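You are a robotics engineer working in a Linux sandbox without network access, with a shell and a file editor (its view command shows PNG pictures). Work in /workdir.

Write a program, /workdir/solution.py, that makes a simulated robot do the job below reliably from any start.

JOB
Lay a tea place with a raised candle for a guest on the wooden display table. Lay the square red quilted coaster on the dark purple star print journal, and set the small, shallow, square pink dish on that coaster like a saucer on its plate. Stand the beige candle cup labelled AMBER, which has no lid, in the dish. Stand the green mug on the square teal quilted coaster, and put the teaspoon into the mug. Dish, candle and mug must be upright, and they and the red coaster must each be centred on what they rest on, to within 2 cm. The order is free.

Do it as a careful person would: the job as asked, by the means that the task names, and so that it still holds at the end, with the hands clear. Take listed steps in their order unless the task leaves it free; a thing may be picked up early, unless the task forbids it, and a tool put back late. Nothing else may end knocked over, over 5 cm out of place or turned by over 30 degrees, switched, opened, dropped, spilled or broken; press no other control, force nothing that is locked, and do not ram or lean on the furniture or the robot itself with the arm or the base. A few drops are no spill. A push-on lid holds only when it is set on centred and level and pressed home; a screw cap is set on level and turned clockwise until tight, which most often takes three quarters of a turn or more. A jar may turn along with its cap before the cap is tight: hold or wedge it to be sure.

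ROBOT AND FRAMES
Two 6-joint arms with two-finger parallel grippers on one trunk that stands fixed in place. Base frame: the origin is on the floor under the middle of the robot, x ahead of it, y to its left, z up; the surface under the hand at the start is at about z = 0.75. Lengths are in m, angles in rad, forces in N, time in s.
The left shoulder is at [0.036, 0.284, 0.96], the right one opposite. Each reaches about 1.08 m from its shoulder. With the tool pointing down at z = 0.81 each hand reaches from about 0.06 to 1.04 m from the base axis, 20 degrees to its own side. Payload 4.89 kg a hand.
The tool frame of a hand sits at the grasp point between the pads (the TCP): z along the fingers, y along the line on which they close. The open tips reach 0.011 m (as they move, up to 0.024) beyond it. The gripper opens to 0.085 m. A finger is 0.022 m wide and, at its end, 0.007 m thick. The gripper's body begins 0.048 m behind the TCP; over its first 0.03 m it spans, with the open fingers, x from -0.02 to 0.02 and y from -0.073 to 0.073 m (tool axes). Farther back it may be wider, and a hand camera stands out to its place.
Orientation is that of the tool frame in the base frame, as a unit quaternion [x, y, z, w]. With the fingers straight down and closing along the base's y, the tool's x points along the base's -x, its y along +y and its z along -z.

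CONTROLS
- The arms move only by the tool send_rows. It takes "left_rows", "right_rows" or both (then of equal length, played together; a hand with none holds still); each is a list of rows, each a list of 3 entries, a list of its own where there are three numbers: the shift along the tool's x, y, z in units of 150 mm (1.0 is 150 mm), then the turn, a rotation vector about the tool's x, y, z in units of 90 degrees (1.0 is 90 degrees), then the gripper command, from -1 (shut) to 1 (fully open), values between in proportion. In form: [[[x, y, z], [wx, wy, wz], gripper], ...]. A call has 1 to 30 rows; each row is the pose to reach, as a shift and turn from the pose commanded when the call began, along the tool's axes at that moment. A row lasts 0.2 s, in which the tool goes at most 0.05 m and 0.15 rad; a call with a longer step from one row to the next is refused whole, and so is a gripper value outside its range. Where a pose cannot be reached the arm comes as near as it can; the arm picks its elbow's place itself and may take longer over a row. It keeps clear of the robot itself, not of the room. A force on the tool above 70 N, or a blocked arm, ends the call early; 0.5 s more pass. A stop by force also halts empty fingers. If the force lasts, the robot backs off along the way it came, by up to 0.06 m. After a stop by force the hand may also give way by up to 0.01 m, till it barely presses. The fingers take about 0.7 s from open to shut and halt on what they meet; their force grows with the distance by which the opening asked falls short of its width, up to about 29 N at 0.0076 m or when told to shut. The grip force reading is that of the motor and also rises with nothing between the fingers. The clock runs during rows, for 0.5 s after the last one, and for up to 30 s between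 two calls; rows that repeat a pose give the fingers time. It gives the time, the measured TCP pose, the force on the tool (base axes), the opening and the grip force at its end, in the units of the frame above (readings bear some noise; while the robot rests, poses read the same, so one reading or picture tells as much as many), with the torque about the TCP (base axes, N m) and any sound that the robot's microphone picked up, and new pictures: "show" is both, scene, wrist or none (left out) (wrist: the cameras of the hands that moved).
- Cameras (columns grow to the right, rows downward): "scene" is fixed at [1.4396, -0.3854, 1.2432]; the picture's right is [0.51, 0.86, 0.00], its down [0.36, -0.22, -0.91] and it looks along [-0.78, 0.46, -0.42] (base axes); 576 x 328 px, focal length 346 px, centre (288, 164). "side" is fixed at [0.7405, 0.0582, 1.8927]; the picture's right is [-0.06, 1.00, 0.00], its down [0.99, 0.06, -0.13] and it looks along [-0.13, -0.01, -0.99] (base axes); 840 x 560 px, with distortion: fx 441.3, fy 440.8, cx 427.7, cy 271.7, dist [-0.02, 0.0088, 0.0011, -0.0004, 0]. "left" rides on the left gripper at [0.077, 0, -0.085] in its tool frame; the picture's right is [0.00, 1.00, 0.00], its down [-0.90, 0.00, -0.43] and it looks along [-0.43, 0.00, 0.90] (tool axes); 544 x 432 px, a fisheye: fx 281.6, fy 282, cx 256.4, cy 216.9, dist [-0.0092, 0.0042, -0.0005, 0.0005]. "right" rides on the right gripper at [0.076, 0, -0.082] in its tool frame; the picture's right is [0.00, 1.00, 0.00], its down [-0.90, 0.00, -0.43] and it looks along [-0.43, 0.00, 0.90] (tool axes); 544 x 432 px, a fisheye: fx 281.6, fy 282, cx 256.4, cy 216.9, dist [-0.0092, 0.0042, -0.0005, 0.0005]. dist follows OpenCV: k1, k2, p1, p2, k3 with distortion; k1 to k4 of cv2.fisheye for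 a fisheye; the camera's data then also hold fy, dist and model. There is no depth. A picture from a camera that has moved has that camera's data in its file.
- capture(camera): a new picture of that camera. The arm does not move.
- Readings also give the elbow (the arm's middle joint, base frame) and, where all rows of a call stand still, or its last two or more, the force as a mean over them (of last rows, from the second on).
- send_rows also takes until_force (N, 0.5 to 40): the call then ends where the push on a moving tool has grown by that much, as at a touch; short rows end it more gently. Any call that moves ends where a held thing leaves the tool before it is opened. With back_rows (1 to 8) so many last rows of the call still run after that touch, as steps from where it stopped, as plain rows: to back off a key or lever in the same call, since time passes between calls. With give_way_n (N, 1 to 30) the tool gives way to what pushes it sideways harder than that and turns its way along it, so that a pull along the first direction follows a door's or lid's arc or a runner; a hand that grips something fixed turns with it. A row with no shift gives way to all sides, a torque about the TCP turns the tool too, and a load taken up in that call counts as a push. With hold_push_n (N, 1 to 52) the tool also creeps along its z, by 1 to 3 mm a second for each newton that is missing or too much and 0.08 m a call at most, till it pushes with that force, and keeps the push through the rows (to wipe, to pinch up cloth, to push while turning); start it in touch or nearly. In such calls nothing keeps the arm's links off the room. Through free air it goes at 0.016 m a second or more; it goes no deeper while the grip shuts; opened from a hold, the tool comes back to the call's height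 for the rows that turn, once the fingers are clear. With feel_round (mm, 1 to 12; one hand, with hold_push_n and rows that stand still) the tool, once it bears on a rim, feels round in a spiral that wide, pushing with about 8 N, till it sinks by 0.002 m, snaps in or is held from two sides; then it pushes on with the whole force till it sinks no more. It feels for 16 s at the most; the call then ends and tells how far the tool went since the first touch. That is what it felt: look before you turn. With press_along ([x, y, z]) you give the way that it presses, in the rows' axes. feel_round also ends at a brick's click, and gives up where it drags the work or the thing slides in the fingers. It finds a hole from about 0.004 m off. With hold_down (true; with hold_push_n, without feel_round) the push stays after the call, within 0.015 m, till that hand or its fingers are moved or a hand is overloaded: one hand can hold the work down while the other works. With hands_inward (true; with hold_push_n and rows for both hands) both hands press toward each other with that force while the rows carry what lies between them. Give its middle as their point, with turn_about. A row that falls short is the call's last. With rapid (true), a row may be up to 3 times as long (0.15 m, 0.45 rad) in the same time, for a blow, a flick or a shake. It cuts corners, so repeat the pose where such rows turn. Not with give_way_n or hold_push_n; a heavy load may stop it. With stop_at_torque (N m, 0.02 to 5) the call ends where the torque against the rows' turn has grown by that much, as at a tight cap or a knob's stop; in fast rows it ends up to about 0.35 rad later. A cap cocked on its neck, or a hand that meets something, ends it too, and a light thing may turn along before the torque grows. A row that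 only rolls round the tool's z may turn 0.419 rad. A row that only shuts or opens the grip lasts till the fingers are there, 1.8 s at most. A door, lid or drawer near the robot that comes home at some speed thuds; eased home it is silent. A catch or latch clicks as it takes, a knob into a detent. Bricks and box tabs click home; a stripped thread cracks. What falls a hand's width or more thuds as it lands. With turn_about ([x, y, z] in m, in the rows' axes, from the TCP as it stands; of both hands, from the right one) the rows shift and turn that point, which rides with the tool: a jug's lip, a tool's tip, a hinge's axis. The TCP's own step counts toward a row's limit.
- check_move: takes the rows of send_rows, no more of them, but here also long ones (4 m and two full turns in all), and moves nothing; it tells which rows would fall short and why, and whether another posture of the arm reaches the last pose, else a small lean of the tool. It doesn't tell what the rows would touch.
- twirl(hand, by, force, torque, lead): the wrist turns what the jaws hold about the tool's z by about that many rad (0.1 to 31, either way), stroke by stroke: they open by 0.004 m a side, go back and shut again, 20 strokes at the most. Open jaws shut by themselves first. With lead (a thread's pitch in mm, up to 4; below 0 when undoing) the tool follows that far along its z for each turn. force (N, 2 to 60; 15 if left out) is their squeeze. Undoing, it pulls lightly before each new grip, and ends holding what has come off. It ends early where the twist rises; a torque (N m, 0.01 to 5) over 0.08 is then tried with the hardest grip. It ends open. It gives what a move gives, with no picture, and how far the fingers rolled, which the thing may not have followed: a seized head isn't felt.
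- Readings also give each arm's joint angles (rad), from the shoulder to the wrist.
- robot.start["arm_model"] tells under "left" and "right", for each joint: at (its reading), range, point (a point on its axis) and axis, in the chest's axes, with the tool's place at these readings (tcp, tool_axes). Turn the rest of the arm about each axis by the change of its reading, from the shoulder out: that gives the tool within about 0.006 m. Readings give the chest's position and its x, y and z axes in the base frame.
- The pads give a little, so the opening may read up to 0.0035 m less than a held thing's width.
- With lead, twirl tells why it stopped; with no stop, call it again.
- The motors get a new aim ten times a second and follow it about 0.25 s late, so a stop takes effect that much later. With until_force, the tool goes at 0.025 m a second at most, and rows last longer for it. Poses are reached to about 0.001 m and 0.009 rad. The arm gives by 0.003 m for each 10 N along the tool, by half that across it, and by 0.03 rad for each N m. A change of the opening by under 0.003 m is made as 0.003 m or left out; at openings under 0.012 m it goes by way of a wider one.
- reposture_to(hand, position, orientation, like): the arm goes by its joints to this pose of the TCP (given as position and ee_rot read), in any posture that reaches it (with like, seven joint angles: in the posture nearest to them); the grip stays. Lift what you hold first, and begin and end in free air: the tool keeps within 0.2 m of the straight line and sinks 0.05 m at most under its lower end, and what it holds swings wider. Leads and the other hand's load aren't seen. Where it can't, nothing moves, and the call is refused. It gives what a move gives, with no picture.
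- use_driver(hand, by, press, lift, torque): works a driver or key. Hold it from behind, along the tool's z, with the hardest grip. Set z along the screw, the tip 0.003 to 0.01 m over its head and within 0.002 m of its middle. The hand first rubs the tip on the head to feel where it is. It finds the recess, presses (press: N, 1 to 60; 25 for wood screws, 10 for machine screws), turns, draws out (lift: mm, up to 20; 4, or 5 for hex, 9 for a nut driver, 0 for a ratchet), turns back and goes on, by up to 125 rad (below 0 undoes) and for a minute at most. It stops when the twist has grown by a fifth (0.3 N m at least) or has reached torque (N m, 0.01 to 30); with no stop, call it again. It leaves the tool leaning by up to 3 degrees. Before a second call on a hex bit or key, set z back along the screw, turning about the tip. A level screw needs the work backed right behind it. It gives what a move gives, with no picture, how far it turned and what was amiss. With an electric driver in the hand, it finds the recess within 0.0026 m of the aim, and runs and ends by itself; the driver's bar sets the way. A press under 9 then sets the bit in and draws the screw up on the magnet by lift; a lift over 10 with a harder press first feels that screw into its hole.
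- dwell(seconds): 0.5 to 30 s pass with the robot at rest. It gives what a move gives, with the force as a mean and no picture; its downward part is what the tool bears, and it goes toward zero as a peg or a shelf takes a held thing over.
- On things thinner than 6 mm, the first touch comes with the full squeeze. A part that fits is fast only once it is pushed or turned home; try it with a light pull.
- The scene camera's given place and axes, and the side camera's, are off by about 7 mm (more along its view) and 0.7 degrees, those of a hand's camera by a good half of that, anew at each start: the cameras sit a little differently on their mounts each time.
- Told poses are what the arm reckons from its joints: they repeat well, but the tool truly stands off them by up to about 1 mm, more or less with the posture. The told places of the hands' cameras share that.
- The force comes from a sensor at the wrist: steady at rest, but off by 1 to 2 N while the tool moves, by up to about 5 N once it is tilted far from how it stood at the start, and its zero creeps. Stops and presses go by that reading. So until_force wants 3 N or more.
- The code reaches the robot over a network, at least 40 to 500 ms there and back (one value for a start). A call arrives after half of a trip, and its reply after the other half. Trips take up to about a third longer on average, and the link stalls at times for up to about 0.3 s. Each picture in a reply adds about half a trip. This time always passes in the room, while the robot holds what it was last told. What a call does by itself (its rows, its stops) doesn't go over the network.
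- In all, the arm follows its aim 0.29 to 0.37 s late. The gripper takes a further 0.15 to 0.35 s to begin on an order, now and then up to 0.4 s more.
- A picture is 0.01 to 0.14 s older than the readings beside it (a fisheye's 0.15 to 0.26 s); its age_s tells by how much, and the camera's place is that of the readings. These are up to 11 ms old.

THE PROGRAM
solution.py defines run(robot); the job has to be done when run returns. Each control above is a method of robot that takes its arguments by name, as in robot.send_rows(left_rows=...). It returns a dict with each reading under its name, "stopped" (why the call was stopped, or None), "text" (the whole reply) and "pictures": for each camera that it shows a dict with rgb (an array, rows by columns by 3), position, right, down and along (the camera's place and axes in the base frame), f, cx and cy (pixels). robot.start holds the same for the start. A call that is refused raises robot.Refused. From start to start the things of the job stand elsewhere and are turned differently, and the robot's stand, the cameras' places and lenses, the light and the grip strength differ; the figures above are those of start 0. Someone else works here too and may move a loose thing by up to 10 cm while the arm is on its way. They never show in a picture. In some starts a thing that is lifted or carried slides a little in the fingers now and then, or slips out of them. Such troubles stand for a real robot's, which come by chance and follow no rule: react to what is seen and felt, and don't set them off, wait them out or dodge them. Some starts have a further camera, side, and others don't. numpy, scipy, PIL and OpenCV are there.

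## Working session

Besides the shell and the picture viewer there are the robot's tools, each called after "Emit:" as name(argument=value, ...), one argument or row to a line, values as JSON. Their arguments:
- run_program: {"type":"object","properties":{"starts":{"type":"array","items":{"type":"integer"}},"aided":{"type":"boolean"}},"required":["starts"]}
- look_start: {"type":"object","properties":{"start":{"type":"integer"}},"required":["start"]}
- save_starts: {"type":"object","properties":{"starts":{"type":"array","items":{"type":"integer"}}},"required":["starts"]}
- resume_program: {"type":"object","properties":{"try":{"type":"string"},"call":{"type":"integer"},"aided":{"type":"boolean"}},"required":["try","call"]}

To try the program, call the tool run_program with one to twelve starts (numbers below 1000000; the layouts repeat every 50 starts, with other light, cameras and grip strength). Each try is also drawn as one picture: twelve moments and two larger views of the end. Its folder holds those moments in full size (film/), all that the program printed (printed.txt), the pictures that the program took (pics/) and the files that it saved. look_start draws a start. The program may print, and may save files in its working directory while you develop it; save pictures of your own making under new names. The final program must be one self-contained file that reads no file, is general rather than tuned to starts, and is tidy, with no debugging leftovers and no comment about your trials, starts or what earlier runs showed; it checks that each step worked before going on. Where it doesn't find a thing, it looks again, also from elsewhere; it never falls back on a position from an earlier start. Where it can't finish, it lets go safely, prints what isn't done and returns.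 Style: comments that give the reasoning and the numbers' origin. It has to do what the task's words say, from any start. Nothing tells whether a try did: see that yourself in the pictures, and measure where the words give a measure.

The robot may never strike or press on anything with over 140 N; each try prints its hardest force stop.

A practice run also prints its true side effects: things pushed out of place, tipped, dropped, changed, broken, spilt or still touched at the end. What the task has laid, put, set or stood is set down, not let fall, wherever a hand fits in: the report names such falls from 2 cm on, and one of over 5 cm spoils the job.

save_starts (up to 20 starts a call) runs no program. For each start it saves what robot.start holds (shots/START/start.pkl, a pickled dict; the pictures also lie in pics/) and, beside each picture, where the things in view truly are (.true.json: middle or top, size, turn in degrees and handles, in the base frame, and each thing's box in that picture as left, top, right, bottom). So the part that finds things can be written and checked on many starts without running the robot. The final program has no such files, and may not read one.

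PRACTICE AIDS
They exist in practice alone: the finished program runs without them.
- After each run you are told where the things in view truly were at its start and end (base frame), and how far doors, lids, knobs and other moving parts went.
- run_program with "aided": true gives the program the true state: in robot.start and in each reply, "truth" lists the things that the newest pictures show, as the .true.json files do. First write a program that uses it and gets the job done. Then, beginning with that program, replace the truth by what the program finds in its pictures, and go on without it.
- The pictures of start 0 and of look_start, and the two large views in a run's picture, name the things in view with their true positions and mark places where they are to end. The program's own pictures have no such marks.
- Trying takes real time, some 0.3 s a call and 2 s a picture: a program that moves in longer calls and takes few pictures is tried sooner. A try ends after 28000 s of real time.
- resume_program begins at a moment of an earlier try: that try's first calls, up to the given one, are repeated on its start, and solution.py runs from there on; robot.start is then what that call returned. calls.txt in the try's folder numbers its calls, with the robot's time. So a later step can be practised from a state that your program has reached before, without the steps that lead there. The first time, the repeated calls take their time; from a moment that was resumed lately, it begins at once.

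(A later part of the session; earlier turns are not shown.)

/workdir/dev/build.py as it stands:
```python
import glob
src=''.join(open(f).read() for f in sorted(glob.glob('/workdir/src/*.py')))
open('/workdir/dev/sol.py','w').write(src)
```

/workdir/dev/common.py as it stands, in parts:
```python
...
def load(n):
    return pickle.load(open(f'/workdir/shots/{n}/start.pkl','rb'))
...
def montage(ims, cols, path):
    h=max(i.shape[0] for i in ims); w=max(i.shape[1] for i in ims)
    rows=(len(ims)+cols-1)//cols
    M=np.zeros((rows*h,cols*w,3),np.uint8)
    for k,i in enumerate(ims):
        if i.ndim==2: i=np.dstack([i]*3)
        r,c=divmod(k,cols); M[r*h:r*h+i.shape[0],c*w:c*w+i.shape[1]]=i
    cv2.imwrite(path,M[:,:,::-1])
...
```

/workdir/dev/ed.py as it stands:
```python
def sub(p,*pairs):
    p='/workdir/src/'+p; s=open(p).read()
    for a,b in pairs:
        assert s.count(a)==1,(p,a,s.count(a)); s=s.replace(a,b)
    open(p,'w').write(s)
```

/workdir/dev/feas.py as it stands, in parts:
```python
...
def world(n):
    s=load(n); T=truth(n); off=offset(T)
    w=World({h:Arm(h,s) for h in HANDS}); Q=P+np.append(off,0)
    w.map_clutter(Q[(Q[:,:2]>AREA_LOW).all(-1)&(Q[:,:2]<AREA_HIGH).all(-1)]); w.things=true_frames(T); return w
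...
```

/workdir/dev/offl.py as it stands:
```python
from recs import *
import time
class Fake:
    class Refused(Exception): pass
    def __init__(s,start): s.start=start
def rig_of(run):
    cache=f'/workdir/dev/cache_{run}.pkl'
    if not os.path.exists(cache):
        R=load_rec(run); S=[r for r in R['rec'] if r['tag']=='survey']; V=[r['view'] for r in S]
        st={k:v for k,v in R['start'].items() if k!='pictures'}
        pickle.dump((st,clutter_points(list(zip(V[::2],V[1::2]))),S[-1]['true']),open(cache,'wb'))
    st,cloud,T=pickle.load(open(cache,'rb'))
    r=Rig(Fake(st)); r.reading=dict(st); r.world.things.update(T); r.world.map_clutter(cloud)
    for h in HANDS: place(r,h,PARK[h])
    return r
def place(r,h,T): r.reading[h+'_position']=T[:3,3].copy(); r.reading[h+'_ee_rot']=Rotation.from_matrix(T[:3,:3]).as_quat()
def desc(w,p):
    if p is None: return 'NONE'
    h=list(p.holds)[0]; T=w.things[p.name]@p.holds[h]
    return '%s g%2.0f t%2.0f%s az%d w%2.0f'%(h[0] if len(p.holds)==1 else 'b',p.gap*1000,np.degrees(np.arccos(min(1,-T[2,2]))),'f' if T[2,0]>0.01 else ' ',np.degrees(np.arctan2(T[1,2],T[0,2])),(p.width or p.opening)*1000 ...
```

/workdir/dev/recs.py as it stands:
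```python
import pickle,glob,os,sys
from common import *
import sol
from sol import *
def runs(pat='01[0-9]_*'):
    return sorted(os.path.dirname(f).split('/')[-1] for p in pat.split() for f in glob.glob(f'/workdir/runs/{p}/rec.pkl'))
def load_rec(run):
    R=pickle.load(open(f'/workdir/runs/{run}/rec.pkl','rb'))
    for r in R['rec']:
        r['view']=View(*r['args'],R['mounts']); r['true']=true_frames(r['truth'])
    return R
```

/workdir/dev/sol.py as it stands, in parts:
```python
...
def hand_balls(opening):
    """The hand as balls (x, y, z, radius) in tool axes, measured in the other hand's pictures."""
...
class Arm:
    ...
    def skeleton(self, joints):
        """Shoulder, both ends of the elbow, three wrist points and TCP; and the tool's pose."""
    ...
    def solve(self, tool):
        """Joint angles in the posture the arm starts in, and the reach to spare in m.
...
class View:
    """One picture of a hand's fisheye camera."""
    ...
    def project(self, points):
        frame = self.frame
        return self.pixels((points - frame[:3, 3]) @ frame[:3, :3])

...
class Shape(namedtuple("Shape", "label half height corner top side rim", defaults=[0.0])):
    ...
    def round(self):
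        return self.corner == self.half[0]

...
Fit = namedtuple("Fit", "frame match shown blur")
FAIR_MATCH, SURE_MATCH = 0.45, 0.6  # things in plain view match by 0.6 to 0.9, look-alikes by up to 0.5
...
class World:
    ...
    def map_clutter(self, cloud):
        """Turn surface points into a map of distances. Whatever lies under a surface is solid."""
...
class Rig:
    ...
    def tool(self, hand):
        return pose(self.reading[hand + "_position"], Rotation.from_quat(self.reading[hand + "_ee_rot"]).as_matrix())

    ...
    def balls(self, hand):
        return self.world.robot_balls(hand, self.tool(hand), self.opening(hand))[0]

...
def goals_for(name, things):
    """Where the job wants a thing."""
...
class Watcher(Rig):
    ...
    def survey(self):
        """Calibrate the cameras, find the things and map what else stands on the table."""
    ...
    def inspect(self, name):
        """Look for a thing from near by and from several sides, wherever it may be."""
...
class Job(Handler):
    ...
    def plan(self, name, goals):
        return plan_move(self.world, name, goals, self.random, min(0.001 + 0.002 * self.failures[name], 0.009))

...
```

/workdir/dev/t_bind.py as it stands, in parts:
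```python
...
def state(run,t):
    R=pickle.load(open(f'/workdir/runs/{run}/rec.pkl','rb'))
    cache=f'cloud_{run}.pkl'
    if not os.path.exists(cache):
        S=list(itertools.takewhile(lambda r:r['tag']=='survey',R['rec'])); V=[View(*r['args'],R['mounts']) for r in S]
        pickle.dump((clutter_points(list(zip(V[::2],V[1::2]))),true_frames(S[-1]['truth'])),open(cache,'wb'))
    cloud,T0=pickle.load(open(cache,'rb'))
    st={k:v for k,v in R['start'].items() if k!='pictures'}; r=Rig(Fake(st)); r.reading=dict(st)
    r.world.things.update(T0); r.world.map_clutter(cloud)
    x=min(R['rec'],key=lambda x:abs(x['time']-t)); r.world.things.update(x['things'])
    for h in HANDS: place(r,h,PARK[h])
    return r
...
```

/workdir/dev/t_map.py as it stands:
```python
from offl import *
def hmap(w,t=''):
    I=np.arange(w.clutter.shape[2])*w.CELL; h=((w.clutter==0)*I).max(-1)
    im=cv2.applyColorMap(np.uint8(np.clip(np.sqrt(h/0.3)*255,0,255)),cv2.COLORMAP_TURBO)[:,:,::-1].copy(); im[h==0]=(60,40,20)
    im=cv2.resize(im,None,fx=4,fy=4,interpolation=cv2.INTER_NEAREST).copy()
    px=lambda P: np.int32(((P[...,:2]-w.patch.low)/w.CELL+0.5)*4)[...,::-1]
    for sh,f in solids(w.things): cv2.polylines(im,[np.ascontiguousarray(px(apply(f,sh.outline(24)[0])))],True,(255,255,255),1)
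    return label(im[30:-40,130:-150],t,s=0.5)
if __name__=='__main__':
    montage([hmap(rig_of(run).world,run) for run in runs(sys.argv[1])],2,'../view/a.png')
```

View /workdir/view/a.png

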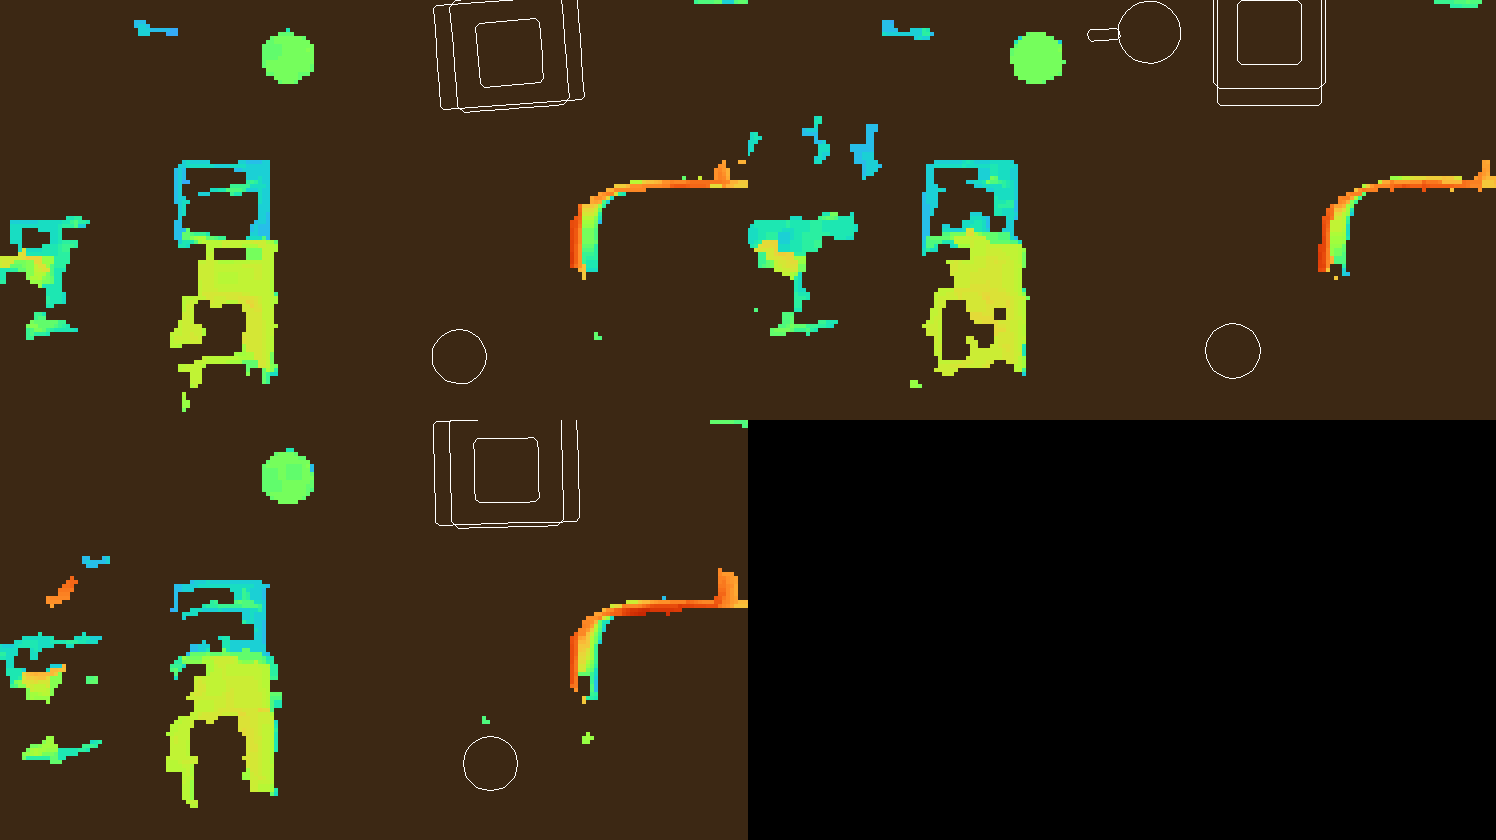

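```bash
cd /workdir; ls -l --time-style=full-iso src runs/014_start12 | cut -c30-; grep -n "candle" runs/014_start12/log.txt | head -5 | cut -c1-300
```

```text
 9613 1970-01-01 00:00:00.000000000 +0000 calls.txt
 4096 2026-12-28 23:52:11.293391789 +0000 film
34456 1970-01-01 00:00:00.000000000 +0000 film.png
 7400 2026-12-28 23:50:44.249405339 +0000 log.txt
20480 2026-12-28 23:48:45.205080805 +0000 pics
  876 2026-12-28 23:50:44.253395698 +0000 printed.txt
90542 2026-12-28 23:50:44.373395693 +0000 rec.pkl
   67 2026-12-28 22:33:05.755321502 +0000 solution.py



6 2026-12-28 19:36:56.628879001 +0000 __pycache__
8 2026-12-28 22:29:14.438896071 +0000 a_geom.py
4 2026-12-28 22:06:26.424505680 +0000 b_view.py
6 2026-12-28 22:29:14.439325689 +0000 c_things.py
7 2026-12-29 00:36:21.132933170 +0000 cc_find.py
9 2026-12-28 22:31:03.950569447 +0000 d_world.py
4 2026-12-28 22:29:14.440203455 +0000 e_rig.py
5 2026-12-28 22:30:07.886207166 +0000 f_plan.py
8 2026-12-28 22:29:14.449615294 +0000 g_job.py
2:99 SURVEY mug[-0.3 -1.4 0.0] yaw-3 dish[-0.5 -1.2 0.0] yaw-0 journal[0.9 -1.9 0.0] yaw0 teal[-0.6 -1.2 0.0] yaw0 red[-0.7 -1.2 0.0] yaw-0 spoon[-0.6 -0.1 0.0] yaw2 unsure ['candle']
3:136 INSPECT candle[-2.0 -3.0 0.0] views 2
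37:343 TROUBLE candle: there is no room to handle it
111:584 TROUBLE candle: there is no room to handle it
115:584 TROUBLE candle: there is no room to handle it
```

```bash
cd /workdir/dev; cat > t_replay.py <<'E'
from t_bind import *
class Replay(Job):
    def __init__(s,R):
        super().__init__(Fake(R['start'])); s.reading=dict(R['start']); s.q=list(R['rec'])
    def view(s,h):
        r=s.q.pop(0); assert r['args'][0]==h,(r['tag'],h); s.last=r; return View(*r['args'],s.mounts)
    def move(s,*a,**k): pass
    def park(s,*a,**k): pass
    def face(s,hand,*a,**k): return s.q[0]['args'][0]==hand
if __name__=='__main__':
    run,t=sys.argv[1].split(':'); R=pickle.load(open(f'/workdir/runs/{run}/rec.pkl','rb'))
    j=Replay(R); j.survey(); print(j.unsure.keys())
    while j.unsure: j.inspect(min(j.unsure,key=list(SHAPES).index))
    w=j.world; x=min(R['rec'],key=lambda x:abs(x['time']-float(t))); print({n:np.round((w.things[n]-x['things'][n])[:3,3]*1000,1) for n in w.things})
    w.things.update(x['things'])
    print(desc(w,j.plan('candle',goals_for('candle',w.things))))
    montage([hmap(w,run)],1,'../view/a.png')
E
python3 t_replay.py 014_start12:342
```

```text
dict_keys(['candle'])Traceback (most recent call last):
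  File "/workdir/dev/t_replay.py", line 13, in <module>
    while j.unsure: j.inspect(min(j.unsure,key=list(SHAPES).index))
                    ~~~~~~~~~^^^^^^^^^^^^^^^^^^^^^^^^^^^^^^^^^^^^^^
  File "/workdir/dev/sol.py", line 1403, in inspect
    best, best_views = Fit(None, FAIR_MATCH, 0.0), None
                       ~~~^^^^^^^^^^^^^^^^^^^^^^^
TypeError: Fit.__new__() missing 1 required positional argument: 'blur'
```

```bash
cd /workdir/dev; python3 - <<'E'
from ed import sub
sub('g_job.py',('Fit(None, FAIR_MATCH, 0.0)','Fit(None, FAIR_MATCH, 0.0, 0.0)'))
E
python3 build.py; python3 t_replay.py 014_start12:342
```

```text
dict_keys(['candle'])
{'mug': array([90.4, -8. ,  0. ]), 'dish': array([ 189.1, -241.5,  -20.8]), 'journal': array([-0., -0.,  0.]), 'teal': array([0., 0., 0.]), 'red': array([-236.9,  -31.5,  -16. ]), 'spoon': array([ 0., -0.,  0.]), 'candle': array([-0.4, -0.3,  0. ])}
NONE
```

View /workdir/view/a.png

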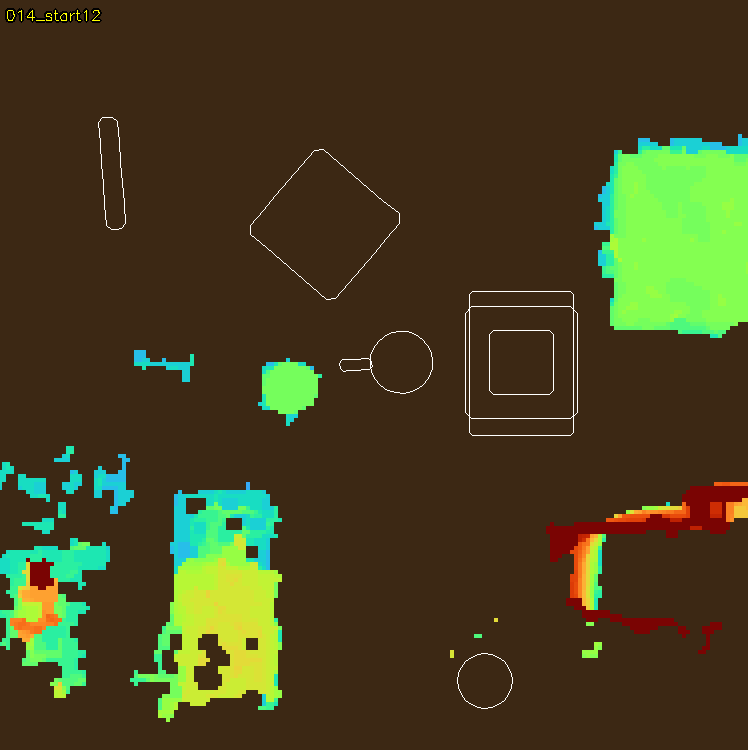

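```bash
cd /workdir/dev; cat >> recs.py <<'E'
def survey_pairs(V):
    """pairs of a survey's views, in the order they were taken"""
    out=[]; last={}
    for v in V:
        if v.hand in last: out.append((last.pop(v.hand),v))
        else: last[v.hand]=v
    return out
E
sed -i 's/list(zip(V\[::2\],V\[1::2\]))/survey_pairs(V)/' offl.py t_bind.py; rm -f cloud_*.pkl cache_014*; python3 - <<'E'
from t_bind import *
run='014_start12'; R=pickle.load(open(f'/workdir/runs/{run}/rec.pkl','rb')); r=state(run,100); w=r.world
V=[View(*x['args'],R['mounts']) for x in R['rec'][:24]]
c=w.cloud; sel=c[(c[:,0]>0.8)&(c[:,1]>0.05)&(c[:,1]<0.3)]
ims=[]
for k in (4,14,22):
    im=np.uint8(V[k].rgb).copy()
    ims.append(im.copy())
    for p,z in zip(V[k].project(sel[:,:3]),sel[:,2]): cv2.circle(im,tuple(np.int32(p)),0,(255,255,0) if z>1.0 else (255,0,255),-1)
    ims.append(im)
montage(ims[::2]+ims[1::2],3,'../view/a.png')
print(np.histogram(sel[:,2],np.arange(0.75,1.25,0.025))[0])
E
```

```text
[ 242 1119 1318 1257 1366 1374 1195  772  436  167  216  264  437  117
    0    0    0    0    0]
```

View /workdir/view/a.png

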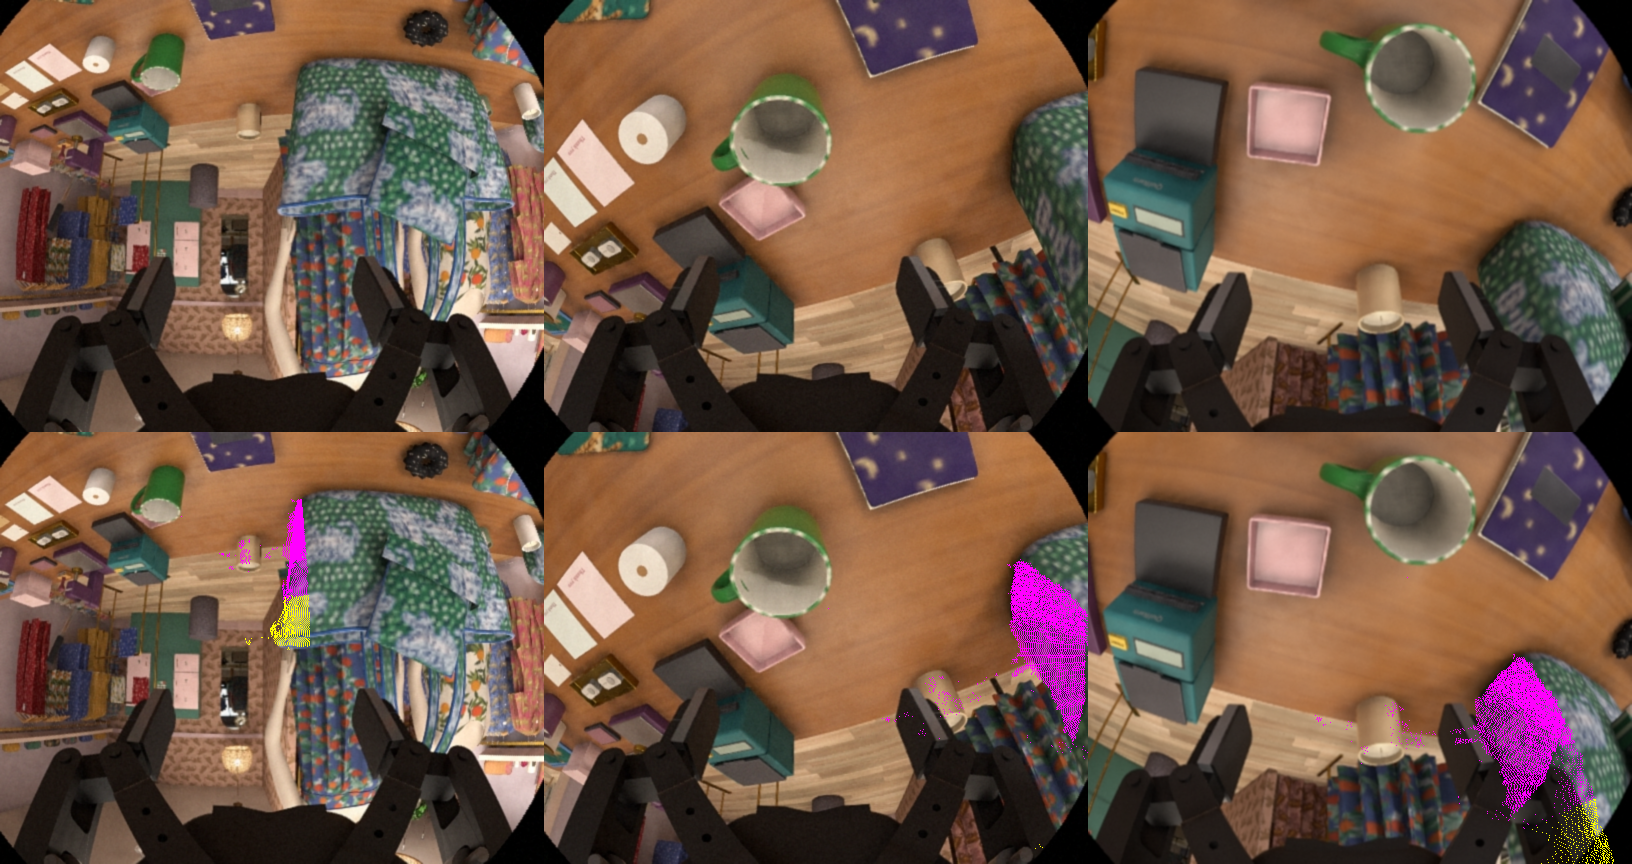

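```bash
cd /workdir/runs/014_start27; awk '$0 ~ /(36[0-9]|37[0-9]|38[0-9]|39[0-9])\.[0-9]/' calls.txt | cut -c1-260 | head -20; head -3 calls.txt | cut -c1-200; ls film | head -20
```

```text
163 363.3 s send_rows
164 364.9 s send_rows
165 367.7 s send_rows
166 368.1 s capture
167 375.9 s send_rows
168 377.9 s send_rows
169 383.6 s send_rows
170 387.7 s send_rows
171 394.2 s send_rows
172 398.8 s send_rows
497 1362.0 s send_rows
498 1362.4 s capture
499 1364.7 s send_rows
500 1365.1 s capture
501 1395.4 s send_rows
1 2.9 s send_rows
2 3.3 s capture
3 4.0 s capture
00_0s.png
01_55s.png
02_95s.png
03_197s.png
04_313s.png
05_431s.png
06_665s.png
07_882s.png
08_1094s.png
09_1347s.png
10_1576s.png
11_1877s.png
```

```bash
cd /workdir; cp solution.py dev/stub_aided.py; cat > solution.py <<'E'
import pickle
def run(robot):
    s=robot.start
    print({k:v for k,v in s.items() if k.startswith('left') or k in('stopped','time')}); print(s.get('text','')[:600])
    pickle.dump({k:v for k,v in s.items() if k!='pictures'},open('r.pkl','wb'))
    for c in('scene','left','right'): robot.capture(camera=c)
E
```

```text
(no output)
```

Emit:
resume_program(
  try="014_start27",
  call=170,
)

```text
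start 27: the program ran to its end; ended at 390 s after 3 calls; force stops 0; side effects: none; picture: runs/015_start27/film.png
truly, at the start (base frame, m): quilted blossom print coaster middle [0.439, 0.211, 0.752], turned -14.0 degrees; cloth-bound star print journal middle [0.693, 0.175, 0.758], turned -176.0 degrees; pin dish middle [0.997, -0.018, 0.761], turned -150.0 degrees; scented candle middle [1.073, 0.113, 0.794], turned 40.0 degrees; mug middle [0.82, -0.038, 0.797], turned -90.0 degrees; quilted tiger print coaster middle [0.43, 0.021, 0.752], turned -88.0 degrees; teaspoon middle [0.437, -0.231, 0.757], turned -143.0 degrees; ticket roll middle [0.7, -0.1, 0.778], turned -90.0 degrees; thank-you card middle [0.69, -0.25, 0.75], turned -88.0 degrees; thank-you card middle [0.69, -0.36, 0.75], turned -92.0 degrees; security tag pin middle [0.815, -0.342, 0.765], turned -90.0 degrees; folded orange grove print pyjama shorts middle [0.516, 0.449, 0.802], turned -92.0 degrees; security tag middle [0.815, -0.35, 0.76], turned -90.0 degrees; folded orange grove print pyjama shorts middle [0.511, 0.446, 0.781], turned -90.0 degrees; ticket printer print key middle [0.966, -0.218, 0.842], slid to -0.0 (shut 0.0, open 0.002); embossing press lever middle [0.956, -0.41, 1.013], turned to -0.0 degrees (shut 0.0, open 58.0)
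truly, at the end (base frame, m): quilted blossom print coaster middle [0.692, 0.176, 0.768], turned -86.0 degrees; cloth-bound star print journal middle [0.693, 0.175, 0.758], turned -176.0 degrees; pin dish middle [0.693, 0.177, 0.782], turned -175.0 degrees; scented candle middle [1.073, 0.113, 0.794], turned 40.0 degrees; mug middle [0.425, 0.012, 0.802], turned -121.0 degrees; quilted tiger print coaster middle [0.43, 0.021, 0.752], turned -88.0 degrees; teaspoon middle [0.437, -0.231, 0.757], turned -143.0 degrees; ticket printer lid middle [1.044, -0.18, 0.844], turned to -0.0 degrees (shut 0.0, open 105.0); ticket printer middle [0.96, -0.18, 0.795], turned -90.0 degrees; ticket printer print key middle [0.966, -0.218, 0.842], slid to -0.0 (shut 0.0, open 0.002); ticket printer power dial middle [1.01, -0.25, 0.8], turned to 0.0 degrees (shut 0.0, open 90.0); quilted tiger print tote bag middle [0.94, 0.522, 1.053], turned -90.0 degrees; ticket roll middle [0.7, -0.1, 0.778], turned -90.0 degrees
truly, parts that move: ticket printer print key slides from 0 (shut) to 2 (open) mm: -0 at the start, -0 to -0 on the way, -0 at the end; embossing press lever turns from 0 (shut) to 58 (open) degrees: -0 at the start, -0 to -0 on the way, -0 at the end; ticket printer lid turns from 0 (shut) to 105 (open) degrees: -0 at the start, -0 to -0 on the way, -0 at the end; ticket printer power dial turns from 0 (shut) to 90 (open) degrees: 0 at the start, 0 to 0 on the way, 0 at the end; embossing press ram slides from 0 (shut) to 27 (open) mm: -0 at the start, -0 to -0 on the way, -0 at the end
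{'stopped': 'stopped in row 17 (left hand): the arm was blocked; the commanded pose is now the measured one', 'time': 387.7, 'left_position': [1.0579, 0.1118, 0.894], 'left_ee_rot': [-0.002, 0.862, 0.001, 0.507], 'left_force': [-1.8, 0.9, -0.9], 'left_mean force': [1.98, -0.35, 1.38], 'left_torque': [-0.04, -0.22, -0.1], 'left_width': 0.0853, 'left_grip_force': 0.0, 'left_joint angles': [0.215, 1.349, 0.0, 0.559, 2.958, 1.761, 0.108], 'left_elbow': [0.4639, 0.3251, 1.0541], "left joints allow a turn about the tool's z of": [3.142, -2.793]}
time: 387.7
left_position: [1.0579, 0.1118, 0.894]
left_ee_rot: [-0.002, 0.862, 0.001, 0.507]
left_force: [-1.8, 0.9, -0.9]
left_mean force: [1.98, -0.35, 1.38]
left_torque: [-0.04, -0.22, -0.1]
left_width: 0.0853
left_grip_force: 0.0
left_joint angles: [0.215, 1.349, 0.0, 0.559, 2.958, 1.761, 0.108]
left_elbow: [0.4639, 0.3251, 1.0541]
right_position: [0.3557, -0.4475, 1.1193]
right_ee_rot: [0.002, 1.0, -0.001, 0.003]
right_force: [-0.8, -0.2, 0.0]
right_mean force: [-0.99, 0.35, 0.17]
right_torque: [0.03, -0.13, 0.01]
right_width: 0.024
right_grip_force: 0.0
right_joint angles: [-0.562, -0.5
```

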